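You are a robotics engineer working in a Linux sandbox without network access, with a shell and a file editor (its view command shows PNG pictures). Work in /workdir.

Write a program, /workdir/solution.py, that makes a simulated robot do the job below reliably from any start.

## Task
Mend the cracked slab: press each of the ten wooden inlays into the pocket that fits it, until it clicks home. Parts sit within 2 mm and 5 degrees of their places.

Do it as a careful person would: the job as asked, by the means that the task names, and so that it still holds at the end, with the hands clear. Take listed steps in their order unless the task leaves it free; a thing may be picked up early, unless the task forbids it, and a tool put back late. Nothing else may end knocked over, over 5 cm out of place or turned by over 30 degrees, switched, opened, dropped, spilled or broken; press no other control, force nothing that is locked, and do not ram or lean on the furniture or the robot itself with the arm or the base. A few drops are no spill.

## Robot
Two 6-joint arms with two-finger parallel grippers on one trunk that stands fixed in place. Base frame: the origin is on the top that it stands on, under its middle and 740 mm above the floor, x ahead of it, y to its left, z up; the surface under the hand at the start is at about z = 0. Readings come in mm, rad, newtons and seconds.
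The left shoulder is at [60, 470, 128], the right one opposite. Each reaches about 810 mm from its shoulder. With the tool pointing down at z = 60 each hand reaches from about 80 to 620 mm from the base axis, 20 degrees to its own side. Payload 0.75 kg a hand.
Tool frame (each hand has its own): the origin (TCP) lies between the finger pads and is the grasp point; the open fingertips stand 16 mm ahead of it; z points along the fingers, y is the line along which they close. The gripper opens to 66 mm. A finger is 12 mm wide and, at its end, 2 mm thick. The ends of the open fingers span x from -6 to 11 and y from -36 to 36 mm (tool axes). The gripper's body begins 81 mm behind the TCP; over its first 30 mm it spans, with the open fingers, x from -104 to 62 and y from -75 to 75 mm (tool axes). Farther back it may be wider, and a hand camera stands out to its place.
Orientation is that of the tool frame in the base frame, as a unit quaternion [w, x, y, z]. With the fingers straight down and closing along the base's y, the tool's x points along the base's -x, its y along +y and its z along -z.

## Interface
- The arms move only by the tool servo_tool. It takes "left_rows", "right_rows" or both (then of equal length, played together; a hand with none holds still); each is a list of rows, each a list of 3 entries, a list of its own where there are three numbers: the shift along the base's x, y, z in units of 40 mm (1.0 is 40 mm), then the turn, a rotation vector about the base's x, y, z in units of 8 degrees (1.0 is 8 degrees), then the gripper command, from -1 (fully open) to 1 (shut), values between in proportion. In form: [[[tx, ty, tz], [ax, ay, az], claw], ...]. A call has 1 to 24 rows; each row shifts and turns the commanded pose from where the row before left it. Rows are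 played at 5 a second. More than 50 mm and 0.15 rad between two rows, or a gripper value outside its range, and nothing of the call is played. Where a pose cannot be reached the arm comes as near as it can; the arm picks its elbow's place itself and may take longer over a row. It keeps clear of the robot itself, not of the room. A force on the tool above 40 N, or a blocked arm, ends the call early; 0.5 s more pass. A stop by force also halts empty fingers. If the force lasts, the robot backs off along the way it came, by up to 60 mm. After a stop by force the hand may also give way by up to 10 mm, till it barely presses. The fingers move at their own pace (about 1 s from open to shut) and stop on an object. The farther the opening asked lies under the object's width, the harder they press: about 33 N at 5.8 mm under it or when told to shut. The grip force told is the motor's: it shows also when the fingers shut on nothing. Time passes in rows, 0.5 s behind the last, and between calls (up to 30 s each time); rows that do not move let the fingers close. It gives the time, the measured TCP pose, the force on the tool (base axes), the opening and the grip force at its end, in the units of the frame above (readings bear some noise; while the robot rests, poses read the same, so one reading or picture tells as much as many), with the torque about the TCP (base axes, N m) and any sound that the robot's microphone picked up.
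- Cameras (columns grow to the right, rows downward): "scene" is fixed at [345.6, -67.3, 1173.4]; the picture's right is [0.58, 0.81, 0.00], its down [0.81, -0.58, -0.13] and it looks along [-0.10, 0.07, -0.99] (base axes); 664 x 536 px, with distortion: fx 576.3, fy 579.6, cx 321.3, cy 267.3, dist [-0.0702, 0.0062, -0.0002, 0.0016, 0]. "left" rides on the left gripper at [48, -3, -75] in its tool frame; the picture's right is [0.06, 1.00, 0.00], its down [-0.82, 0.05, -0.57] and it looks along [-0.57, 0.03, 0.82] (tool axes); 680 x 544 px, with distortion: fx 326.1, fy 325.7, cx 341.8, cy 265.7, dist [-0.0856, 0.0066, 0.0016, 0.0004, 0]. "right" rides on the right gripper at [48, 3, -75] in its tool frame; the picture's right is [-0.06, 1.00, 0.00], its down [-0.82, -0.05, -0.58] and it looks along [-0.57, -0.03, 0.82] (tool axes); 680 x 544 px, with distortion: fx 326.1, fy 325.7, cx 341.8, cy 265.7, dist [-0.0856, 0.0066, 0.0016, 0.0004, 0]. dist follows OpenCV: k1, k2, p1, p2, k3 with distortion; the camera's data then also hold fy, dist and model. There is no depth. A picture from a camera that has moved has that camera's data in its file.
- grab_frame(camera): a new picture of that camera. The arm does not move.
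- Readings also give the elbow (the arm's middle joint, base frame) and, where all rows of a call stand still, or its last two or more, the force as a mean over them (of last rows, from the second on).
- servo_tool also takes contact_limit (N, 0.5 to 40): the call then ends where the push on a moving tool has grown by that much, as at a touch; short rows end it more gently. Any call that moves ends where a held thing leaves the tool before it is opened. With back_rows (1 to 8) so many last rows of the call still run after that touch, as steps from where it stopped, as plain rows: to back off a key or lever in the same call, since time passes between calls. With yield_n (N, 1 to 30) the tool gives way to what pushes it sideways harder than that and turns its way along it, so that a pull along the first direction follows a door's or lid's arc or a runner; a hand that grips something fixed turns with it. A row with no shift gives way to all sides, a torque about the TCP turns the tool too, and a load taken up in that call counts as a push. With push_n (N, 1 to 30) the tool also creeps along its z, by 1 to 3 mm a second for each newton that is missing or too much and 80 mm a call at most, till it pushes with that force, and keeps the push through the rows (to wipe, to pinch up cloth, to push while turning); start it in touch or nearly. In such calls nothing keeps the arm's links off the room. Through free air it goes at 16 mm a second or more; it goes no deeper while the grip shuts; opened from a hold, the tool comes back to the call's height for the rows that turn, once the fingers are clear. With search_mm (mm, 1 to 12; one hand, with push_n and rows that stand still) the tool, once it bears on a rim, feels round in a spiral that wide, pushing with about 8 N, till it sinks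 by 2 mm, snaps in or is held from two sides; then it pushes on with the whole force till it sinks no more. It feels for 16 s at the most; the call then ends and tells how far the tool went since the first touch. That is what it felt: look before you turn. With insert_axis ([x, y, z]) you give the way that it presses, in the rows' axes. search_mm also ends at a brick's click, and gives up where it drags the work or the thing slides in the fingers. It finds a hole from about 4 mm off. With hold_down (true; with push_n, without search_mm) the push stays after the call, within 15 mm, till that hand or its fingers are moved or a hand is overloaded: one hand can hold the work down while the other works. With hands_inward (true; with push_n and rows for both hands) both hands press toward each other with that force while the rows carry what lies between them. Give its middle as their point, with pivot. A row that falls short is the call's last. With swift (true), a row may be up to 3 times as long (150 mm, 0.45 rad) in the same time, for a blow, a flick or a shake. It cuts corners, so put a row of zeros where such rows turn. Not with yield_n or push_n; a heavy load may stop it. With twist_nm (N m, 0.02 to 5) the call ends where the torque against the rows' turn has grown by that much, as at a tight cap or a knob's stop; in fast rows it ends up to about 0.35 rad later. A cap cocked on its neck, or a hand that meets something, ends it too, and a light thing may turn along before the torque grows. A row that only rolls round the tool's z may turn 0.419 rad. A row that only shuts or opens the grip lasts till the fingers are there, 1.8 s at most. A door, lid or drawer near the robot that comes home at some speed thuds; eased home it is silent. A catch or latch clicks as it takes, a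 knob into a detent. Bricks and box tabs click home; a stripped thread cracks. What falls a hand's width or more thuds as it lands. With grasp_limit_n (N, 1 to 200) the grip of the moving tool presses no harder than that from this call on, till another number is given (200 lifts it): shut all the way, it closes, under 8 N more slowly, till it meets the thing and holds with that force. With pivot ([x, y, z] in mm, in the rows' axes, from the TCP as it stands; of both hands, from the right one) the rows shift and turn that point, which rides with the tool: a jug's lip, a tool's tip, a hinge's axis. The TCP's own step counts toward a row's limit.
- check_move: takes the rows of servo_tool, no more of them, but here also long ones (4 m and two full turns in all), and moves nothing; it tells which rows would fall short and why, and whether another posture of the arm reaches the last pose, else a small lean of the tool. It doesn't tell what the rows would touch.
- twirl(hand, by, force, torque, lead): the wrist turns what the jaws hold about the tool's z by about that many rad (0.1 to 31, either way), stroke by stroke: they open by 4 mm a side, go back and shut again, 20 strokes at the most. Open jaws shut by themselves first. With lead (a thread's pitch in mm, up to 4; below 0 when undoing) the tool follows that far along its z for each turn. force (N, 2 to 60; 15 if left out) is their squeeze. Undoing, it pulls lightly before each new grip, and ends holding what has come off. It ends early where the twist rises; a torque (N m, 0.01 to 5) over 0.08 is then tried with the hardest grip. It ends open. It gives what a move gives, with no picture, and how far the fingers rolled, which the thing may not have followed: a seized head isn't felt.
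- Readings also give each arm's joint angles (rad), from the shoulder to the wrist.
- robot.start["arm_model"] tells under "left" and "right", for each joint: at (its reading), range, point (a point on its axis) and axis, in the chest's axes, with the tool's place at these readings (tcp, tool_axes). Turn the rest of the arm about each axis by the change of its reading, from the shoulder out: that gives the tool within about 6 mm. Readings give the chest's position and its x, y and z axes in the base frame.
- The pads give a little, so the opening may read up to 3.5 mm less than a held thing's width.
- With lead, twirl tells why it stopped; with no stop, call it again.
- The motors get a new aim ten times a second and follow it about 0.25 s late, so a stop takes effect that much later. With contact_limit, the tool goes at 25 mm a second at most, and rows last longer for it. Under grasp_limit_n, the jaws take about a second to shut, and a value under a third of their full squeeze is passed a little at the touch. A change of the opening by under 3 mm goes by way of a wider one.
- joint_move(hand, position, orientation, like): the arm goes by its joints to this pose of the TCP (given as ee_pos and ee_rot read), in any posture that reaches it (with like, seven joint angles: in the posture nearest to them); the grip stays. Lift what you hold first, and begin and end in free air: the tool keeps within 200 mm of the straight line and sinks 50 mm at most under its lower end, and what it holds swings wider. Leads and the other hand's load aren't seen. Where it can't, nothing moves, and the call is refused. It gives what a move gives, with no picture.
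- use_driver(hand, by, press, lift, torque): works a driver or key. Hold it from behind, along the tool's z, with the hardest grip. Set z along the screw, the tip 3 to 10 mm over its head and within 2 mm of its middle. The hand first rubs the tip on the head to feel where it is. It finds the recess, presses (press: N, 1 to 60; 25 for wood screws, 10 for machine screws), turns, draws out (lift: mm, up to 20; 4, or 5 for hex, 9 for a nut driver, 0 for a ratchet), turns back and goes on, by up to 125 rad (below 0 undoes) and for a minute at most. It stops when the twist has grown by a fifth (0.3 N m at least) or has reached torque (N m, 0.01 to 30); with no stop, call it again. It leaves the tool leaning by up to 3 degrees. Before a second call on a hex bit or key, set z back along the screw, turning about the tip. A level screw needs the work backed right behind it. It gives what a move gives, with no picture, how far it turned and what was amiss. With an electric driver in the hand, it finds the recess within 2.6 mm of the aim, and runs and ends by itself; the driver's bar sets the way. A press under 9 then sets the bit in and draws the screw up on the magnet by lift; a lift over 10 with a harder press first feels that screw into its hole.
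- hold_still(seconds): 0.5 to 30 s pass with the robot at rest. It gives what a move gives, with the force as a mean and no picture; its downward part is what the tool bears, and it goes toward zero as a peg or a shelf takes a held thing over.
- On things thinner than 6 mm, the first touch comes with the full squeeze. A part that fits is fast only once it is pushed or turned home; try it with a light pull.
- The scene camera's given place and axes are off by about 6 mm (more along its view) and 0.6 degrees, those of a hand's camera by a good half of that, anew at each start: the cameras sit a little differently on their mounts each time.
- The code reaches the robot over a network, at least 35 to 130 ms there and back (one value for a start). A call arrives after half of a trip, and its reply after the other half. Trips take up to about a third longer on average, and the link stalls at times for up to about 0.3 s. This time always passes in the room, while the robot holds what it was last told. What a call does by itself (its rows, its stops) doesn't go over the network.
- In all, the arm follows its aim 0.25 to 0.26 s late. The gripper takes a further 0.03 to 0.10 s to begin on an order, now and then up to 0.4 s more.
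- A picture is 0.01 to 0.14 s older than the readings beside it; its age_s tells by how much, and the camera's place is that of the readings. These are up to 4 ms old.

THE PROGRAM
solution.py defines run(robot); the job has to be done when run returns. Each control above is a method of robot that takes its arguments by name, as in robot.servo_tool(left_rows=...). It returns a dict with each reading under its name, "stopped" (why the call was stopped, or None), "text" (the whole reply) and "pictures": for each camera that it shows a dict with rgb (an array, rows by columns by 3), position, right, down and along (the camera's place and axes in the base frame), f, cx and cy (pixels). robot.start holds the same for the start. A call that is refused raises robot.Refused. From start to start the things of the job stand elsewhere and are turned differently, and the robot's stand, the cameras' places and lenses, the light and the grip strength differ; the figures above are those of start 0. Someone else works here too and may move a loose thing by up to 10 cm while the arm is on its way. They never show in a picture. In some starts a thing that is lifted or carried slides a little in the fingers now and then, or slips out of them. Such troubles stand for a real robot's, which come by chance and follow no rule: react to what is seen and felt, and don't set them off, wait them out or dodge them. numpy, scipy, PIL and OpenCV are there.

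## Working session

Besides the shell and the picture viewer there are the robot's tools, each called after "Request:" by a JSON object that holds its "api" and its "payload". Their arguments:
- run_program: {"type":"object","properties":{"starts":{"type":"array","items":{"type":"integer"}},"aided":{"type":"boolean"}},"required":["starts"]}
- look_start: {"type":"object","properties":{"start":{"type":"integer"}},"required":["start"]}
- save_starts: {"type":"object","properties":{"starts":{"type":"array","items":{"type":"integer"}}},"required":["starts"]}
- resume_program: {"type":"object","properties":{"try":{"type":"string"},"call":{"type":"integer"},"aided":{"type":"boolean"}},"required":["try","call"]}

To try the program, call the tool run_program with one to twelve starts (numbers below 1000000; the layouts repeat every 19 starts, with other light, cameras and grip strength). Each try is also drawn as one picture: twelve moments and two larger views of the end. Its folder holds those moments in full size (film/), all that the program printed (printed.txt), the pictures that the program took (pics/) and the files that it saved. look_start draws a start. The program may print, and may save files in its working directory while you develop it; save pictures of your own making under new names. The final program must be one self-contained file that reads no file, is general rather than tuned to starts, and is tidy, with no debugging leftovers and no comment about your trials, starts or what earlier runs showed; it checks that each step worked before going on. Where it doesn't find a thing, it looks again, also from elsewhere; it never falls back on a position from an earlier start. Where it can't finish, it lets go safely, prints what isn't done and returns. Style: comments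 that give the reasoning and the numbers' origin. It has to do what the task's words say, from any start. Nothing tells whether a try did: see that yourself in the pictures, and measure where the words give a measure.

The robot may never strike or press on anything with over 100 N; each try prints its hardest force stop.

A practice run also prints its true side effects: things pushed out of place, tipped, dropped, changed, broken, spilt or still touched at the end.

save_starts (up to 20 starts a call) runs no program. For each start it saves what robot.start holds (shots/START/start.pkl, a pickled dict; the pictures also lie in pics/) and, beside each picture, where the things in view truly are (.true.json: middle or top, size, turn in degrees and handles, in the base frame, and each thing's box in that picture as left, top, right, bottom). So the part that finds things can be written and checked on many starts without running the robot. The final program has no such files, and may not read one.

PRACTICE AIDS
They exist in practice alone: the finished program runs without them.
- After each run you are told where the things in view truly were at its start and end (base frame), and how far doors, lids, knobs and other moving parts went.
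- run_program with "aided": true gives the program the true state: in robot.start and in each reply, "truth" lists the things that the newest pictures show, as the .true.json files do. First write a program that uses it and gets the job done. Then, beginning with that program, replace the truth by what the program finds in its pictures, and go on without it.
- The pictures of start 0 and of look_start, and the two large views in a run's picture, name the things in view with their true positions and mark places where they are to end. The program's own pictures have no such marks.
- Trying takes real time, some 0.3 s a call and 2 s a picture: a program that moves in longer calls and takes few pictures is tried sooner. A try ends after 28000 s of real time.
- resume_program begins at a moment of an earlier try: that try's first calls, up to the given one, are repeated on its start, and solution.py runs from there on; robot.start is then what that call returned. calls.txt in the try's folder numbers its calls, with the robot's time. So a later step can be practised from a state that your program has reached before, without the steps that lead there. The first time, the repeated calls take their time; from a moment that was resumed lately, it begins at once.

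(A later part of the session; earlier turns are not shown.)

```bash
cd /workdir && cat job.py
```

```text
from plan import *

# ---------------------------------------------------------------------------
# The job
# ---------------------------------------------------------------------------
# Misses of the tool that may remain (x, y, z in mm, then the turns). An inlay's
# chamfer and its play let it in from 1.3 mm off.
GRASP_TOLERANCE = np.r_[1.6, 1.6, 1.0, 1.5 * DEG, 1.5 * DEG, 2.5 * DEG]
PRESS_TOLERANCE = np.r_[1.2, 1.2, 3.0, 3 * DEG, 3 * DEG, 6 * DEG]
PINCH = pose((0, 0, INLAY_HEIGHT - GRIP_DEPTH / 2))    # where the pads hold an inlay
U = np.r_[1, 1, 1, DEG, DEG, DEG]  # dev


class Job:
    def __init__(self, robot):
        self.robot = robot
        self.arms = [Arm(robot, side) for side in ("left", "right")]
        self.room = Room(self.arms)
        self.scene_camera = None
        self.parked = []
        self.attempt = None    # the tool's pose in the step at hand
        self.shunned = []      # those at which a step failed
        self.presses = Counter()
        self.sought = False    # whether a lost inlay has been looked for since the last mishap

    # -- getting about

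    def travel(self, arm, goal, grip=None):
        for other in self.arms:
            if other is not arm:
                self.park(other)
        if arm in self.parked:
            self.parked.remove(arm)
        arm.follow(plan_way(self.room, arm, arm.within_reach(goal)), grip, 25 if arm.held else 35)

    def park(self, arm):
        """High in front of its shoulder an arm hides least of the table from the scene camera."""
        if arm not in self.parked:
            goal = pose((*arm.shoulder[:2] + (230, 0), 260)) @ DOWN
            arm.follow(plan_way(self.room, arm, goal), speed=25 if arm.held else 44)
            self.parked.append(arm)

    # -- the whole table

    def scene_view(self):
        return View(self.robot.grab_frame(camera="scene")["pictures"]["scene"])

    def take_bearings(self, view):
        """From here on all places are reckoned from the slab as this scene picture shows it."""
        room = self.room
        fit = locate_slab(view, room.filled)
        room.slab = level(view.told @ fit.T, SLAB_TOP)
        self.scene_camera = view.camera = room.slab @ inv(fit.T)
        room.borders = np.percentile(view.ground(0)[view.colours[0]], (0.3, 99.7), axis=0)
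        say('bearings %.2f' % fit.share, six(room.slab) / U, room.borders.ravel())

    def find_slab(self, view):
        """Take the slab's place from a scene picture."""
        room = self.room
        view.camera = self.scene_camera
        fit = fit_slab(view, room.slab, room.filled, spread(3, (0.1, 0.1, 1)), reach=4)
        if fit.share < 0.6:
            fit = max(fit, locate_slab(view, room.filled), key=lambda fit: fit.count)
        say('  scene slab %.2f' % fit.share, gap(view.camera @ fit.T, room.slab) / U)
        if fit.share < 0.35:
            raise Trouble("the slab is not to be seen")
        # From over a metre away its distance is the least sure; it lies on the table.
        seen = view.camera @ fit.T
        sight = seen[:3, 3] - view.camera[:3, 3]
        room.slab = level(shifted(seen, sight * (SLAB_TOP - seen[2, 3]) / sight[2]), SLAB_TOP)

    def survey(self):
        for arm in self.arms:
            self.park(arm)
        view, room = self.scene_view(), self.room
        self.find_slab(view)
        room.borders = np.percentile(view.ground(0)[view.colours[0]], (0.3, 99.7), axis=0)
        room.note(view, find_pieces(view, room.slab, room.borders, room.missing or KINDS), 14)
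        say('survey', [(p.kind.name[0] + p.kind.name[-2:], *p.middle[:2].round().astype(int).tolist()) for p in room.loose])
        return view

    # -- the readings' error

    def sight(self, arm, view):
        """Learn the tool's true pose from a picture of the slab."""
        slab = self.room.slab
        prior = inv(view.camera) @ slab
        # Unmeasured, the camera is up to 9 degrees and 30 mm off; one sighting halves that.
        across, roll, depth = (16, 9, 12) if not arm.sightings else (8, 6, 6) if len(arm.sightings) < 3 else (4, 0, 0)
        distance = (SLAB_TOP - view.camera[2, 3]) / view.camera[2, 2]
        swings = np.array([pose(np.array([b, -a, 0]) * distance / 2, (a / 2, b / 2, 0))
                           for a, b in itertools.product(steps(across, 1.3) * DEG, repeat=2)])
        guesses = swings[:, None] @ poses_round(z=steps(depth, 12), yaw=steps(roll, 3)) @ prior
        fit = fit_slab(view, slab, self.room.filled, spread(15, 4), guesses.reshape(-1, 4, 4), 16)
        say('  sight', arm.side, '%.2f %d' % (fit.share, fit.count), gap(slab @ inv(fit.T), view.camera) / U)
        if fit.share > 0.7 and fit.count > 250:
            arm.learn(view.sighting, slab @ inv(fit.T) @ inv(arm.mount))

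    def calibrate(self, arm):
        """Look at the slab's nearer half with the hand turned and leant in different ways."""
        arm.sightings, arm.error = [], np.zeros(18)
        slab = self.room.slab
        end = np.sign(slab[:2, 1] @ (arm.shoulder - slab[:3, 3])[:2])
        # Along the slab (mm); the hand's turn, lean and roll (degrees); the camera's distance (mm).
        looks = [(110, 0, 0, 0, 250), (130, -80, 0, 0, 210), (150, 0, 15, 15, 200), (90, 100, -10, 0, 200),
                 (140, 30, 0, 0, 280), (160, -40, 0, -10, 240), (120, 60, 10, 0, 230)]
        for along, yaw, lean, roll, distance in looks:
            if len(arm.sightings) < 4:
                tool = pose(turn=(0, 0, arm.sign * yaw * DEG)) @ pose(turn=(arm.sign * roll * DEG, lean * DEG, 0)) @ DOWN
                tool = shifted(tool, apply(slab, (0, end * along, 0)) - apply(tool @ arm.mount, (0, 0, distance)))
                if arm.joints_for(arm.within_reach(tool)) is not None:
                    self.travel(arm, tool)
                    self.sight(arm, arm.look())
        if len(arm.sightings) < 3:
            raise Trouble(f"the {arm.side} camera does not find the slab")

    def prepare(self):
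        if self.room.slab is not None:    # a second try, with the arms out of the camera's way
            for arm in self.arms:
                self.park(arm)
        self.take_bearings(self.scene_view())
        slab = self.room.slab
        for arm in self.arms:
            self.calibrate(arm)
        self.survey()
        # The measures hold only if the slab has lain still meanwhile.
        if np.linalg.norm(gap(self.room.slab, slab) * (1, 1, 0, 0, 0, SLAB_HALF_LENGTH)) > 3:
            raise Trouble("the slab has moved")

    # -- looking closely

    def refit(self, view, piece, reach):
        """Measure an inlay anew, within so many mm of where it was seen."""
        room, kind = self.room, piece.kind
        fit = fit_loose(view, kind, piece.T, reach, 1 if piece.square else 4, room.relief)
        say('  refit %.2f %d' % (fit.share, fit.count), gap(view.camera @ fit.T @ MIDDLE, piece.T @ MIDDLE) / U)
        record(self, 'refit', self.busy, view, kind=kind, T=piece.T, fit=fit, filled=room.filled)
        if fit.share < 0.6:
            room.loose.remove(piece)
            room.fallen[kind] = piece.middle
            raise Trouble(f"the {kind.name} is not where it was")
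        piece.T = squared(kind, view.camera @ fit.T) if piece.square else view.camera @ fit.T

    def identify_plain(self, view, seen):
        """Settle the kind and pose of an inlay that seems to lie flat on the table; None if it doesn't."""
        alike = [kind for kind in self.room.missing if kind.round == seen.kind.round]
        for kind in sorted(alike, key=lambda kind: abs(kind.length - seen.kind.length))[:3]:
            fit = fit_loose(view, kind, seen.T, 12, 1, self.room.relief)
            piece = Piece(kind, squared(kind, view.camera @ fit.T))
            say('  examine', kind.name, '%.2f %d' % (fit.share, fit.count), gap(view.camera @ fit.T, seen.T) / U)
            # An inlay of another size may fit as well, but then seems to lie above or below the table.
            if fit.share > 0.78 and abs(piece.T[2, 3]) < 7:
                return piece
        return None

    def identify_fallen(self, view, xy):
        """Find which of the inlays not accounted for lies near a place, and how; None if there is none."""
        room = self.room
        known = [piece for piece in room.loose if piece.sharp]
        slab = inv(view.camera) @ room.slab
        explained = view.blocked | view.lines(edges_on_slab(inv(slab)[:3, 3], room.filled), slab)
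        for piece in known:
            explained |= SHAPES[piece.kind].cover(view, inv(view.camera) @ piece.T, 3)
        fits = []
        for kind in list(room.fallen) or [kind for kind in room.missing if all(kind != piece.kind for piece in known)]:
            fits.append((find_fallen(view, kind, xy, 14 + kind.length / 4, room.relief, explained), kind))
            say('  identify', kind.name, '%.2f %d' % (fits[-1][0].share, fits[-1][0].count), six(view.camera @ fits[-1][0].T @ MIDDLE) / U)
        record(self, 'identify', self.busy, view, xy=xy, fits=fits, loose=room.loose, filled=room.filled)
        fits = [(fit, kind) for fit, kind in fits if fit.share > 0.6 and fit.count > 50]
        if not fits:
            return None
        fit, kind = max(fits, key=lambda pair: pair[0].share * pair[0].count)
        piece = Piece(kind, view.camera @ fit.T @ (FLIP if (view.camera @ fit.T)[2, 2] < 0 else np.eye(4)))
        return Piece(kind, squared(kind, piece.T)) if piece.square else piece

    def examine(self, view, piece):
        """Look closely at an inlay: is it still there, and of the kind that it seemed? None if not."""
        room = self.room
        if not piece.plain:
            self.refit(view, piece, 8)
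            return piece
        room.note(view, [p for p in find_pieces(view, room.slab, room.borders, room.missing) if p.sharp], 0)
        seen = min(room.loose, key=lambda p: np.linalg.norm(p.middle - piece.middle), default=None)
        if seen is None or np.linalg.norm(seen.middle - piece.middle) > 25:
            return None
        room.loose.remove(seen)
        seen = self.identify_plain(view, seen) or self.identify_fallen(view, seen.middle)
        return seen and room.add(seen)

    def hunt(self):
        """Look for a lost inlay: where the scene shows wood, then over the slab, then over the table."""
        room = self.room
        self.sought = True
        spots = find_strays(self.survey(), room.slab, room.inlays)[:3]
        spots += [piece.middle[:2] for piece in room.loose if not piece.sharp]
        spots.sort(key=lambda xy: min((np.linalg.norm(xy - at[:2]) for at in room.fallen.values()), default=0))
        spots += [apply(room.slab, (0, y, 0))[:2] for y in (-160, 0, 160)]
        spots += [np.array([x, y]) for x in (110, 300, 490) for y in (-540, -340, -120, 120, 340, 540)
                  if room.clearance(np.array([x, y, 0.0]), []) > 0]
        for spot in spots:
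            say('hunt', spot)
            arm, tool = plan_look(room, spot)
            self.travel(arm, tool, OPEN)
            view = arm.look()
            room.note(view, find_pieces(view, room.slab, room.borders, room.missing, sure=False), 14)
            for piece in list(room.loose):
                if piece in room.loose and not piece.sharp and np.linalg.norm(piece.middle[:2] - spot) < 80:
                    self.examine(view, piece)
            for xy in find_strays(view, room.slab, room.inlays)[:2]:
                piece = self.identify_fallen(view, xy) if room.lost else None
                if piece:
                    room.add(piece)
            if not room.lost:
                return
        raise Trouble("an inlay is nowhere to be seen")

    # -- picking up

    def choose(self, pieces, busy):
        """The cheapest grasp; changing arms takes a little longer."""
        grasps = []
        for plan in (plan_grasp, plan_odd_grasp):
            grasps += filter(None, (plan(self.room, arm, piece, self.shunned) for piece in pieces for arm in self.arms))
            if any(grasp.cost < RELAY for grasp in grasps):
                break
        return min(grasps, key=lambda grasp: grasp.cost + 1.5 * (grasp.arm is not busy), default=None)

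    def pick(self, grasp):
        arm, room = grasp.arm, self.room
        self.attempt = grasp.piece.T @ grasp.tool
        self.travel(arm, backed(self.attempt, 70), OPEN)
        piece = self.examine(arm, grasp.piece)
        grasp = self.choose([piece], arm)
        if grasp is None or grasp.arm is not arm:
            return
        kind, self.attempt = piece.kind, piece.T @ grasp.tool
        above = backed(self.attempt, 19 if piece.flat else 32)
        grip = min(max(grasp.opening, kind.width + 16), OPEN)
        if np.linalg.norm(gap(above, arm.tool)[3:]) > 20 * DEG:
            self.travel(arm, above, grip)
        else:
            arm.go(arm.within_reach(above), grip)
        self.refit(arm.look(), piece, 4)
        tool = piece.T @ grasp.tool
        arm.go(tool, grasp.opening, speed=8)
        arm.settle(tool, GRASP_TOLERANCE, 5)
        if np.abs(gap(tool, arm.tool)[:3]).max() > 3.5:
            raise Trouble(f"the fingers don't get round the {kind.name}")
        arm.stay(1, grip=0)
        say('  shut', arm.opening, grasp.width)
        # The pads give by up to 3.5 mm, and in a waist their edges bear a little to its sides.
        if not -4 < arm.opening - grasp.width < 6:
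            raise Trouble(f"the fingers missed the {kind.name}")
        room.loose.remove(piece)
        arm.held, arm.clicked = Piece(kind, grasp.held, piece.plain and grasp.at_waist), False
        arm.go(arm.within_reach(shifted(arm.tool, (0, 0, 22))), speed=10)
        if arm.held.sharp:
            self.fit_held(arm, arm.look(), over_table=True)

    def fit_held(self, arm, view, over_table):
        """Measure the inlay in the fingers; between the pads it can slide and swing.

        Against the slab's grain the measure is less sure, so there the old one stands
        unless the new one fits clearly better.
        """
        kind, prior = arm.held.kind, inv(arm.mount) @ arm.held.T
        fingers = [walls_of(apply(inv(arm.mount), solid)) for solid in finger_solids(arm.opening)]
        guesses = prior @ PINCH @ poses_round(x=steps(7.5, 1.5), z=steps(4.5, 1.5), pitch=steps(12, 3)) @ inv(PINCH)

        def fitted(mm, degrees, *how):
            return fit_inlay(view, kind, prior, carried(PINCH) @ spread(mm, degrees) @ carried(PINCH).T, *how, fingers)

        if over_table:
            fit = fitted((2, 0.7, 2), (1, 2.5, 2), guesses, GREENER, 8)
        else:
            fit = fitted(0.05, 0.1, None, ANY_CHANGE, 1.5)
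            say('  still %.2f %d' % (fit.share, fit.count))
            if fit.share < 0.85:
                slid = fitted((2, 0.2, 2), (0.3, 2.5, 0.3), guesses, ANY_CHANGE, 5)
                fit = slid if slid.count > 1.2 * fit.count else fit
        record(self, 'held', arm, view, kind=kind, prior=prior, over_table=over_table, fit=fit)
        say('  held %.2f %d' % (fit.share, fit.count), six(inv(prior) @ fit.T) / U)
        if fit.share < 0.5:
            arm.held.sharp = False
            raise Trouble(f"the {kind.name} is not well in the fingers")
        arm.held.T = arm.mount @ fit.T

    # -- setting down and pressing in

    def let_go(self, arm, room_to_spare=18):
        arm.held = None
        arm.stay(1, grip=min(arm.opening + room_to_spare, OPEN))
        arm.withdraw(backed(arm.tool, 32))

    def set_down(self, arm):
        room, held = self.room, arm.held
        place = plan_set_down(room, arm, held.kind, held.T)
        if place is None:
            raise Trouble(f"no room to set the {held.kind.name} down")
        tool = place @ inv(held.T)
        self.travel(arm, shifted(tool, (0, 0, 14)))
        arm.go(shifted(tool, (0, 0, -3)), speed=4)
        say('  set down', six(place) / U, gap(arm.tool, tool) / U, arm.force)
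        flat = abs(place[2, 2]) > 0.99
        lengthwise = (arm.tool @ held.T)[:2, 0]
        room.loose.append(Piece(held.kind, pose((*apply(arm.tool @ held.T, MIDDLE[:3, 3])[:2], 0),
                                                (0, 0, np.arctan2(*lengthwise[::-1]))), flat))
        if not flat:
            room.fallen.append(held.kind)
        self.let_go(arm, 18 if flat else 8)

    def fit_pocket(self, arm, view, kind):
        """The slab's pose as this camera sees it, near one pocket."""
        room, pocket = self.room, pose((*kind.pocket, 0))
        if arm.held:
            view.blocked = view.blocked | SHAPES[kind].cover(view, inv(arm.mount) @ arm.held.T, 4)
        nearby = poses_round(steps(9, 1.5), steps(9, 1.5), yaw=(-2, 0, 2))
        guesses = inv(view.camera) @ room.slab @ pocket @ nearby @ inv(pocket)
        fit = fit_slab(view, room.slab, room.filled, spread(3, 1), guesses)
        say('  slab %.2f %d' % (fit.share, fit.count), gap(view.camera @ fit.T @ pocket, room.slab @ pocket) / U)
        if fit.share < 0.5:
            raise Trouble("the slab is not where it was")
        room.slab = level(view.camera @ fit.T, SLAB_TOP)
        return view.camera @ fit.T

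    def insert(self, arm, place):
        """Bring the held inlay over its pocket by sight, and lower it till it is well in."""
        kind = arm.held.kind
        slab = self.room.slab
        # Its ends, too, should be within 0.5 mm.
        yaw = 3 * DEG if kind.round else 0.5 / (kind.length / 2)
        tolerance = np.r_[0.7, 0.7, 1.5, DEG, DEG, yaw]

        def tool_at(height):
            return slab @ pose((0, 0, height)) @ place @ inv(arm.held.T)

        def offset():
            return six(inv(slab @ place) @ arm.tool @ arm.held.T)

        def engaged():
            # On the rim the soft arm may read as much as 3 mm deep.
            return arm.clicked or offset()[2] < -5

        def measure():
            view = arm.look()
            self.fit_held(arm, view, over_table=False)
            return self.fit_pocket(arm, view, kind)

        self.attempt = tool_at(0)
        self.travel(arm, tool_at(24))
        slab = measure()
        for _ in range(3):
            arm.go(tool_at(4), speed=8)
            slab = measure()
            arm.settle(tool_at(3), tolerance, 6)
            say('  hover', offset() / U)
            arm.go(tool_at(-8), speed=2.5)
            say('  down', offset() / U, arm.force)
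            if not engaged():    # it stands on the rim, and has to feel its way
                arm.push(2, 12, search_mm=4)
                say('  searched', offset() / U)
            if engaged():
                return
            arm.withdraw(tool_at(12))
        raise Trouble(f"the {kind.name} does not go into its pocket")

    def seat(self, arm, place):
        room, held = self.room, arm.held
        self.insert(arm, place)
        room.started.append(held.kind)
        arm.held = None    # from here on the pocket holds it
        # Fingertips that reach farther down than it stands proud would only press on the slab.
        if apply(inv(held.T), finger_points(0)[:8])[:, 2].min() > POCKET_DEPTH - 0.5:
            arm.press((12, 12, 20))
        self.count_click(arm, held.kind)
        self.let_go(arm)

    def count_click(self, arm, kind):
        if arm.clicked:
            self.room.started.remove(kind)
            self.room.seated.append(kind)

    def press_home(self, kind):
        """Press with the shut fingertips on an inlay that stands in its pocket but has not clicked."""
        room = self.room
        arm, tool = plan_touch(room, apply(room.slab @ seat(kind), (0, 0, INLAY_HEIGHT)), self.shunned)
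        self.attempt = tool
        self.travel(arm, backed(tool, 40), OPEN)
        view = arm.look()
        home = self.fit_pocket(arm, view, kind) @ seat(kind)
        prior = inv(view.camera) @ home @ pose((0, 0, 3))
        guesses = prior @ poses_round(z=steps(9, 1.5) + 6, pitch=steps(6, 3))
        fit = fit_proud(view, kind, prior, spread((0.6, 0.6, 5), (2, 4, 0.6)), guesses)
        off = six(inv(home) @ view.camera @ fit.T)
        say('press home', kind.name, '%.2f %d' % (fit.share, fit.count), off / U)
        record(self, 'proud', arm, view, kind=kind, prior=prior, fit=fit)
        self.presses[kind] += 1
        if fit.share > 0.5 and off[2] < 1.5 and self.presses[kind] > 3:
            print(f"The {kind.name} sits on its pocket's floor and goes no deeper, though no click was heard.")
            room.started.remove(kind)
            room.seated.append(kind)
        elif fit.share < 0.5 or off[2] > POCKET_DEPTH - 1 or self.presses[kind] > 3:
            room.started.remove(kind)
            room.fallen.append(kind)
            self.presses[kind] = 0
            raise Trouble(f"the {kind.name} has to be put in anew")
        else:
            # The middle first; then its ends in turn, beginning with the higher one.
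            along = (0, -1, 1)[self.presses[kind] - 1] * np.sign(off[4]) * (kind.length - kind.width) / 3
            tool = shifted(tool, apply(view.camera @ fit.T, (along, 0, INLAY_HEIGHT)) - apply(tool, TIP))
            arm.clicked = False
            arm.go(shifted(tool, (0, 0, 8)), grip=2, speed=8)
            arm.settle(shifted(tool, (0, 0, 7)), PRESS_TOLERANCE, 4)
            arm.go(shifted(tool, (0, 0, -3)), speed=3)
            arm.press((12, 20, 30))
            self.count_click(arm, kind)
            arm.withdraw(shifted(arm.tool, (0, 0, 25)))

    def deliver(self, arm):
        room, held = self.room, arm.held
        place, cost = plan_seating(room, arm, held.kind, held.T, self.shunned)
        tips = apply(inv(held.T), finger_points(0)[:8])[:, 2].min()
        well_held = held.sharp and tips > 9 and abs(held.T[2, 2]) > np.cos((MOST_LEAN + 4) * DEG)
        say('deliver', held.kind.name, '%.1f' % cost, tips.round(1))
        if well_held and cost < relay_cost(room, held.kind) and not room.obstructed(held):
            self.seat(arm, place)
        else:
            self.set_down(arm)

    # -- the main loop

    def step(self):
        room = self.room
        for arm in self.arms:
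            if arm.held:
                return self.deliver(arm)
        if room.lost and not (self.sought and (room.loose or room.started)):
            return self.hunt()
        if room.started:
            return self.press_home(room.started[0])
        for piece in room.loose:
            if piece.kind in room.filled:
                piece.kind = min(room.missing, key=lambda kind: abs(kind.length - piece.kind.length))
                piece.sharp = False
        # What lies on the slab comes first, for it is in the way.
        busy = next((arm for arm in self.arms if arm not in self.parked), None)
        grasp = (self.choose([piece for piece in room.loose if not piece.plain], busy)
                 or self.choose([piece for piece in room.loose if not room.obstructed(piece)], busy))
        if grasp is None:
            raise Trouble("no inlay is within reach")
        say('pick', grasp.piece.kind.name, grasp.arm.side, '%.1f' % grasp.cost, grasp.piece.middle, 'call', self.robot.n)
        self.pick(grasp)

    def recover(self):
        """After a mishap: free the hands of what they don't hold, and take stock."""
        room = self.room
        for arm in self.arms:
            if arm in self.parked:
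                continue
            arm.stay(1)
            if arm.held and arm.clicked:
                room.started.append(arm.held.kind)
                arm.held = None
            elif arm.held and arm.opening < 3:
                room.fallen.append(arm.held.kind)
                arm.held, self.sought = None, False
            elif arm.held:
                arm.withdraw(shifted(arm.tool, (0, 0, 20)))
                continue
            self.let_go(arm)
        self.survey()

    def work(self):
        """Take step after step; a mishap is followed by taking stock, up to a limit."""
        action, mishaps = self.prepare, 0
        if self.room.loose: action = self.step  # dev
        for _ in range(150):
            try:
                checkpoint(self)  # dev
                self.attempt = None
                action()
                action = self.step
            except (Trouble, self.robot.Refused) as trouble:
                print("Trying again:", trouble)
                self.shunned += [] if self.attempt is None else [self.attempt]
                action, mishaps = self.prepare if action == self.prepare else self.recover, mishaps + 1
            self.heed_pops()
            if len(self.room.seated) == len(KINDS) or mishaps > 20:
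                return

    def heed_pops(self):
        """An inlay that was next to the hand when a catch popped has to be pressed again."""
        room = self.room
        for arm in self.arms:
            while arm.popped_at:
                place = arm.popped_at.pop()
                for kind in list(room.seated):
                    if Piece(kind, room.slab @ seat(kind)).distance(place) < 30:
                        room.seated.remove(kind)
                        room.started.append(kind)

    def put_down_here(self, arm):
        for _ in range(3):    # a push goes 80 mm at most
            arm.push(24, 3)
        self.let_go(arm)

    def finish(self):
        for arm in self.arms:
            for action in (self.set_down, self.put_down_here, self.park):
                if arm.held or action == self.park:
                    try:
                        action(arm)
                    except (Trouble, self.robot.Refused) as trouble:
                        print("While clearing the hands:", trouble)
        left = [kind.name for kind in KINDS if kind not in self.room.seated]
        print("Not done: " + ", ".join(left) if left else "All ten inlays are home.")


def run(robot):
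    job = Job(robot)
    job.work()
    job.finish()
```

```bash
cd /workdir && cat plan.py
```

```text
from arm import *

# ---------------------------------------------------------------------------
# What is known of the table, and where the hand fits
# ---------------------------------------------------------------------------
GRIP_DEPTH = 7.5      # of the fingertips below the inlay's top; 10 mm stay above the slab
HEADROOM = 18         # the arm may sag 6 mm below its way


def lattice(*spans):
    """Points at most 25 mm apart that fill a box."""
    return np.array(list(itertools.product(*(np.linspace(a, b, int((b - a) / 25) + 2) for a, b in spans))))


# The hand in the tool's frame: rail, motor, camera and wrist, as the pictures show them.
BODY = np.concatenate([lattice((-35, 35), (-74, 74), (-105, -81)), lattice((-110, -40), (-30, 30), (-150, -81)),
                       lattice((41, 65), (-24, 24), (-110, -70)), lattice((-36, 36), (-36, 36), (-210, -140))])


def finger_points(opening):
    rings = [(16, -2, 8, 2.4), (8, -5, 9.5, 5.7), (0, -8, 11, 9), (-12, -12, 13.5, 14),
             (-24, -17, 16, 19), (-42, -24, 22, 42), (-72, -32, 31, 44)]    # z, from x, to x, thickness
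    return np.array([(x, side * (opening / 2 + y), z) for z, x0, x1, thickness in rings
                     for x in (x0, x1) for y in (0, thickness) for side in (-1, 1)])


def inlay_points(kind):
    return lattice((-kind.length / 2, kind.length / 2), (-kind.width / 2, kind.width / 2), (0, INLAY_HEIGHT))


def symmetries(kind):
    """The turns that leave an inlay's shape as it is."""
    return poses_round(yaw=range(0, 360, 15 if kind.round else 180))


class Room:
    def __init__(self, arms):
        self.arms = arms
        self.slab = None
        self.borders = None    # the table's least and greatest x and y
        self.loose = []
        self.started = []      # kinds in their pockets that have not clicked yet
        self.seated = []
        self.fallen = {}       # kinds that have fallen and are not found yet, and where from

    @property
    def filled(self):
        return self.seated + self.started

    @property
    def missing(self):
        return [kind for kind in KINDS if kind not in self.filled]

    @property
    def lost(self):
        held = [arm.held for arm in self.arms if arm.held]
        return bool(self.fallen) or len(self.missing) > len(self.loose + held)

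    @property
    def inlays(self):
        return self.loose + [Piece(kind, self.slab @ seat(kind)) for kind in self.filled]

    @property
    def cruise(self):
        """A height that clears everything; a lost inlay may lie on its side on the others."""
        tops = [apply(piece.T, SHAPES[piece.kind].corners)[:, 2].max() for piece in self.loose]
        return max(tops + [SLAB_TOP + PROUD + 30 * self.lost]) + HEADROOM

    def relief(self, points):
        """Height of the table, the slab, a pocket's floor or a seated inlay under points."""
        cells = np.rint(np.clip(apply(inv(self.slab), points), -250, 250)).astype(int) + 250
        return height_map(tuple(self.filled))[cells[..., 0], cells[..., 1]]

    def fixed_clearance(self, points):
        """Distance of points from the wall at the table's far edge and from the robot's stand."""
        middle = np.mean([arm.shoulder[:2] for arm in self.arms], axis=0)
        # Uprights as x and y, radius and height: the trunk, its foot, each arm's plate and column.
        uprights = [(middle + (-80, 0), 22, 2000), (middle + (-75, 0), 52, 35)]
        for arm in self.arms:
            uprights += [(arm.shoulder[:2] + (-15, 0), 100, 25), (arm.shoulder[:2], 70, 200)]
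        gaps = [np.maximum(np.linalg.norm(points[..., :2] - xy, axis=-1) - radius, points[..., 2] - top)
                for xy, radius, top in uprights]
        return np.min(gaps + [self.borders[1][0] - 10 - points[..., 0]], axis=0)

    def clearance(self, points, inlays, top=SLAB_TOP + PROUD):
        """Distance of points from the fixed things, from the slab up to that top, and from these inlays."""
        slab = np.maximum(beyond_slab(apply(inv(self.slab), points)), points[..., 2] - top)
        return np.min([self.fixed_clearance(points), slab] + [piece.distance(points) for piece in inlays], axis=0)

    def strain(self, arm, tools):
        """Cost of the stretch: the straighter the arm, the more it sags."""
        reach = np.linalg.norm(placed(tools, WRIST[None])[:, 0] - arm.shoulder, axis=1)
        return np.where(reach > FULL_REACH, np.inf, (np.maximum(reach - 530, 0) / 28) ** 2)

    def effort(self, arm, tools, opening=None, skip=None):
        """Cost of tool poses for stretch and crowding; infinite where they won't do."""
        cost = self.strain(arm, tools)
        near = np.isfinite(cost)
        if near.any():
            body = placed(tools[near], BODY)
            room = np.minimum(self.clearance(body, self.loose), body[..., 2]).min(1)
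            cost[near] += np.where(room < 8, np.inf, (np.maximum(38 - room, 0) / 10) ** 2)
            if opening is not None:
                fingers = placed(tools[near], finger_points(opening))
                others = [piece for piece in self.inlays if piece is not skip]
                room = np.minimum(self.clearance(fingers, others, SLAB_TOP), fingers[..., 2]).min(1)
                cost[near] += np.where(room < -3, np.inf, (np.maximum(10 - room, 0) / 3) ** 2)
        return cost

    def obstructed(self, piece):
        """Whether another inlay lies on or next to this one's pocket."""
        points = apply(self.slab @ pose((*piece.kind.pocket, 0)), inlay_points(piece.kind))
        return any(other.distance(points).min() < 20 for other in self.loose if other is not piece and not other.plain)

    def add(self, piece):
        """Enter an inlay that has been made out, in place of vaguer sightings of it."""
        self.loose = [old for old in self.loose
                      if (old.kind != piece.kind if old.sharp else piece.distance(old.middle) > 12)] + [piece]
        self.fallen.pop(piece.kind, None)
        return piece

    def note(self, view, found, tolerance):
        """Bring the list of loose inlays up to date with what a picture shows."""
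        table = view.colours[0]
        found, kept = list(found), []
        for old in self.loose:
            new = min(found, key=lambda piece: np.linalg.norm(piece.middle - old.middle), default=None)
            distance = np.inf if new is None else np.linalg.norm(new.middle - old.middle)
            pixels = view.pixels(old.middle + lifted(old.kind.outline()[:, ::-1] * 0.2, 0))
            if distance < 25:
                found.remove(new)
                kept.append(old if not old.plain or old.sharp and not new.sharp and distance < tolerance else new)
            elif not (view.shows(pixels).all() and table[tuple(pixels.astype(int).T[::-1])].all()):
                kept.append(old)    # hidden, but not seen to be gone
        self.loose = kept + found


# ---------------------------------------------------------------------------
# Choosing a grasp, a way into the pocket, or a place to hand the inlay over
# ---------------------------------------------------------------------------
MOST_LEAN = 20      # degrees, for pressing in; the fingertips' corners then still clear the slab
LONGEST_PINCH = OPEN - 9
RELEASE = 20        # mm by which the jaws open to let go
RELAY = 9           # the cost of setting an inlay down on the way; an easy grasp costs 0 to 2
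QUARTER_TURN = 25   # the cost of each quarter turn that an inlay still needs to lie right way up


@dataclass
class Grasp:
    cost: float
    arm: Arm
    piece: Piece
    tool: np.ndarray      # the tool's pose in the inlay's frame, before the fingers shut
    held: np.ndarray      # the inlay's pose in the tool's frame, after it
    opening: float
    width: float          # of the inlay between the fingers
    at_waist: bool


def grip_pose(lean, roll=0, depth=GRIP_DEPTH):
    """The tool in an inlay's frame: fingers across the waist, leaning along the length."""
    tip = INLAY_HEIGHT - depth + 5 * abs(np.sin(lean * DEG))    # the tip is 10 mm wide
    return pose((0, 0, tip), (roll * DEG, 0, 0)) @ pose(turn=(0, lean * DEG, 0)) @ DOWN @ pose(-TIP)


def own_crowding(arm, q, opening):
    """Cost of nearing the arm's own column, which the robot keeps clear of by its readings.

    The radii are those at which check_move begins to object, give or take 12 mm.
    """
    points = apply(arm.chain.forward(q)[0], np.concatenate([finger_points(opening), BODY]))
    radius = np.linalg.norm(points[:, :2] - arm.chain.points[0, :2], axis=1)
    room = (radius - np.interp(points[:, 2], (20, 65, 110), (117, 102, 83))).min()
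    return np.inf if room < -10 else (max(16 - room, 0) / 3) ** 2


def cheapest(arm, tools, costs, opening=30):
    """Index and cost of the best pose that the arm can take."""
    best, least = None, np.inf
    for i in np.argsort(costs)[:40]:
        q = arm.joints_for(tools[i]) if costs[i] < least else None
        cost = np.inf if q is None else costs[i] + own_crowding(arm, q, opening)
        if cost < least:
            best, least = i, cost
    return best, least


def aversion(tools, shunned):
    """Cost that makes a new attempt differ from those that failed."""
    cost = np.zeros(len(tools))
    for failed in shunned:
        near = np.linalg.norm(tools[:, :3, 3] - failed[:3, 3], axis=1) < 40
        cost += 6 * near * np.exp(-((tools[:, :3, :3] - failed[:3, :3]) ** 2).sum((1, 2)) / 0.15)
    return cost


def plan_seating(room, arm, kind, held, shunned=()):
    """The best way round for a held inlay in its pocket: its pose on the slab's top, and the cost."""
    places = pose((*kind.pocket, 0)) @ symmetries(kind)
    tools = room.slab @ places @ inv(held)
    costs = room.effort(arm, tools) + room.strain(arm, pose((0, 0, 25)) @ tools) / 4
    i, cost = cheapest(arm, tools, costs + aversion(tools, shunned))
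    return (None if i is None else places[i]), cost


def seating_cost(room, arm, kind):
    """What it costs this arm to seat an inlay that it has grasped well."""
    return min(plan_seating(room, arm, kind, inv(grip_pose(lean)))[1] + (lean / 12) ** 2 for lean in (0, -14, 14))


def relay_cost(room, kind):
    """What it costs to set an inlay down and let the better placed arm seat it."""
    return RELAY + min(min(seating_cost(room, arm, kind) for arm in room.arms), 100)


def plan_grasp(room, arm, piece, shunned=()):
    """The arm's best grasp across the waist, counting what must follow; None if there is none.

    Beyond the plain reach the tool leans outward. The jaws then also come in askew,
    and turn the inlay into line as they shut.
    """
    kind, best = piece.kind, None
    side = FLIP if piece.T[2, 2] < 0 else np.eye(4)
    relay, width = relay_cost(room, kind), kind.waist or kind.width
    plain = [(lean, 0, 0) for lean in (0, -7, 7, -14, 14, -MOST_LEAN, MOST_LEAN)]
    steep = [(lean, 0, 0) for lean in (-28, 28, -35, 35)]
    askew = [] if kind.round else [(lean, roll, skew) for lean in (0, -20, 20, -28, 28, -35, 35)
                                   for roll in (0, -12, 12, -22, 22) for skew in (0, -18, 18, -35, 35) if roll or skew]
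    for lean, roll, skew in plain + steep + askew:
        direct = (lean, roll, skew) in plain
        cost = (lean / 12) ** 2 + (roll / 5) ** 2 + (skew / 12) ** 2
        if best is not None and cost + relay * (not direct) >= best.cost:
            continue
        # A grasp that only serves to move the inlay may go deeper, and is the surer for it.
        depth = GRIP_DEPTH if direct else INLAY_HEIGHT / 2
        opening = width + (15 if kind.round else 20) + 0.55 * abs(skew)
        turns = side @ symmetries(kind) @ pose(turn=(0, 0, skew * DEG)) @ grip_pose(lean, roll, depth)
        tools = piece.T @ turns
        tilt = (np.maximum(np.arccos(-tools[:, 2, 2].clip(-1, 1)) - 35 * DEG, 0) / (3 * DEG)) ** 2
        costs = room.effort(arm, tools, opening, piece) + tilt + aversion(tools, shunned)
        i, effort = cheapest(arm, tools, costs, opening)
        if i is None:
            continue
        held = inv(side @ grip_pose(lean, 0, depth))
        seating = plan_seating(room, arm, kind, held)[1] if direct and piece.plain else np.inf
        cost += effort + min(seating, relay + landing(kind, held)[1])
        if best is None or cost < best.cost:
            best = Grasp(cost, arm, piece, turns[i], held, opening, width, True)
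    return best


def landing(kind, held):
    """The best pose in which the hand can set a held inlay on the table, and its cost."""
    tool, options = inv(held), []
    for up in faces_of(kind, -tool[:3, 2]):
        floor = (SHAPES[kind].corners @ up).min()
        room = (apply(tool, BODY) @ up).min() - floor
        # From its side, an inlay too long for the jaws has to be stood on end first.
        turns = 1 - up[2] + abs(up[1]) * (kind.length > LONGEST_PINCH)
        cost = QUARTER_TURN * turns + (max(26 - room, 0) / 5) ** 2 + 1000 * (room < 10)
        options.append((pose((0, 0, -floor)) @ turned_up(up), cost))
    return min(options, key=lambda option: option[1])


def pinches(kind, up):
    """Grasps through the middle of an inlay that has this side up: their cost, the tool's pose, the width.

    The hand can lean 38 degrees with its motor down and 52 with its camera down before
    it nears the table. So one grasp can give an inlay a quarter turn about the jaws' line.
    """
    if kind.round:
        lines = [unit(np.cross(up, EZ))] if abs(up[2]) < 0.95 else poses_round(yaw=range(0, 180, 20))[:, :3, 0]
        lines = [(line, kind.width) for line in lines]
    else:
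        lines = [(EY, kind.waist)] + [(EX, kind.length)] * (kind.length <= LONGEST_PINCH)
    for (line, width), side, lean in itertools.product(lines + [(EZ, INLAY_HEIGHT)], (-1, 1), (-38, -25, -12, 0, 12, 25, 38)):
        y = side * line
        z = pose(turn=y * lean * DEG)[:3, :3] @ unit(y * (y @ up) - up)
        if abs(line @ up) > 0.72 or line is EY and abs(z[2]) < 0.55:
            continue    # a jaw would have to get under it, or would meet a wing
        # Entering at the waist's edge, a slanting finger bears on both flanks of the notch.
        tip = (z - np.sign(z[2]) * EZ) * INLAY_HEIGHT / 2 if line is EY else 3 * z
        tool = MIDDLE @ pose(tip)
        tool[:3, :3] = np.c_[np.cross(y, z), y, z]
        tool = tool @ pose(-TIP)
        yield (lean / 30) ** 2 + landing(kind, inv(tool))[1], tool, width


def plan_pinch(room, arm, piece, shunned=()):
    """The arm's best grasp to turn an inlay, or to move it from an awkward place; None if there is none."""
    grasps, relay = [], relay_cost(room, piece.kind)
    for cost, tool, width in pinches(piece.kind, piece.T[2, :3]):
        opening, tools = min(width + 22, OPEN), (piece.T @ tool)[None]
        i, effort = cheapest(arm, tools, room.effort(arm, tools, opening, piece) + aversion(tools, shunned), opening)
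        if i is not None:
            grasps.append(Grasp(3 + cost + effort + relay, arm, piece, tool, inv(tool), opening, width, False))
    return min(grasps, key=lambda grasp: grasp.cost, default=None)


def plan_set_down(room, arm, kind, held):
    """A free place on the table from which the next grasp leads on; None if there is none."""
    attitude, _ = landing(kind, held)
    spots = lattice((90, 600), (-450, 450))
    spots = spots[room.clearance(lifted(spots, 0), room.loose) > kind.width / 2 + 15]
    places = np.tile(poses_round(yaw=range(0, 360, 20)), (len(spots), 1, 1))
    places[:, :2, 3] = np.repeat(spots, 18, axis=0)
    places = places @ attitude
    tools = places @ inv(held)
    if attitude[2, 2] > 0.9:
        nexts = [((lean / 10) ** 2 + min(seating_cost(room, other, kind), 100), other, grip_pose(lean))
                 for other in room.arms for lean in (0, -14, 14)]
    else:
        best = sorted(pinches(kind, attitude[2, :3]), key=lambda pinch: pinch[0])[:2]
        nexts = [(cost - best[0][0], other, tool) for other in room.arms for cost, tool, _ in best]
    free = room.clearance(placed(places, inlay_points(kind)), room.loose).min(1)
    costs = (np.where(free < 10, np.inf, (np.maximum(30 - free, 0) / 8) ** 2)
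             + np.linalg.norm(places[:, :3, 3] - arm.tool[:3, 3], axis=1) / 300)
    # Stretch is quick to reckon, and tells which places are worth a closer look.
    rough = costs + room.strain(arm, tools) + np.min([cost + room.strain(other, places @ grip)
                                                      for cost, other, grip in nexts], axis=0)
    place, least = None, np.inf
    for short in np.array_split(np.argsort(rough)[:4000], 16):
        if rough[short[0]] > least - 1:
            break
        here = costs[short] + room.effort(arm, tools[short], min(arm.opening + RELEASE, OPEN))
        here += [np.inf if cost > least or arm.joints_for(tool) is None else 0 for cost, tool in zip(here, tools[short])]
        short, here = short[here < least], here[here < least]
        for cost, other, grip in nexts:
            grips = places[short] @ grip
            i, total = cheapest(other, grips, here + cost + room.effort(other, grips, kind.width + 20))
            if total < least and cheapest(arm, tools[short[[i]]], [0])[1] < 3:
                place, least = places[short[i]], total
    return place


def plan_touch(room, point, shunned=()):
    """The arm, and the pose of its tool, that best bring the fingertips down on a point."""
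    turns = np.array([pose(point, (0, 0, yaw * DEG)) @ pose(turn=(0, lean * DEG, 0))
                      for yaw in range(0, 360, 30) for lean in (0, -12, 12, -24, 24)])
    tools = turns @ DOWN @ pose(-TIP)
    costs = (np.arccos(turns[:, 2, 2].clip(-1, 1)) / (12 * DEG)) ** 2 + (1 - turns[:, 0, 0]) / 4 + aversion(tools, shunned)
    plans = [(*cheapest(arm, tools, costs + room.effort(arm, tools)), arm) for arm in room.arms]
    i, _, arm = min(plans, key=lambda plan: plan[1])
    if i is None:
        raise Trouble("out of reach")
    return arm, tools[i]


def plan_way(room, arm, goal):
    """Joint angles of a way to the goal: straight up, across at a safe height, straight down."""
    points = np.concatenate([finger_points(arm.opening), BODY]
                            + ([apply(arm.held.T, inlay_points(arm.held.kind))] if arm.held else []))
    first, last = arm.tool, goal
    # Half-way round from one lean to another, other parts hang lowest.
    lowest = min((points @ between(first, last, share)[2, :3]).min() for share in (0, 0.25, 0.5, 0.75, 1))

    def raised(tool):
        return arm.within_reach(shifted(tool, (0, 0, max(room.cruise - lowest - tool[2, 3], 0))))

    def drawn_in(tool):
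        # Within this patch the hand may turn freely, clear of trunk, shoulder and wall.
        out = tool[:2, 3] - arm.shoulder[:2]
        xy = arm.shoulder[:2] + unit(out) * np.clip(np.linalg.norm(out), 300, 420)
        return arm.within_reach(shifted(tool, np.r_[np.maximum(xy, (230, -np.inf)) - tool[:2, 3], 10]))

    def margin(knots):
        tools = np.array([arm.corrected(arm.chain.forward(q)[0], q) for q in knots])
        return room.fixed_clearance(placed(tools, BODY)).min(1)

    first, last = raised(first), raised(last)
    ways = [arm.way([first, *via, last, goal]) for via in ([], [drawn_in(first), drawn_in(last)])]
    ways = [knots for knots in ways if knots is not None]
    if not ways:
        raise Trouble("no way there")
    return max(ways, key=lambda knots: min(margin(knots).min(), *(margin(knots[[0, -1]]) - 3), 30))
```

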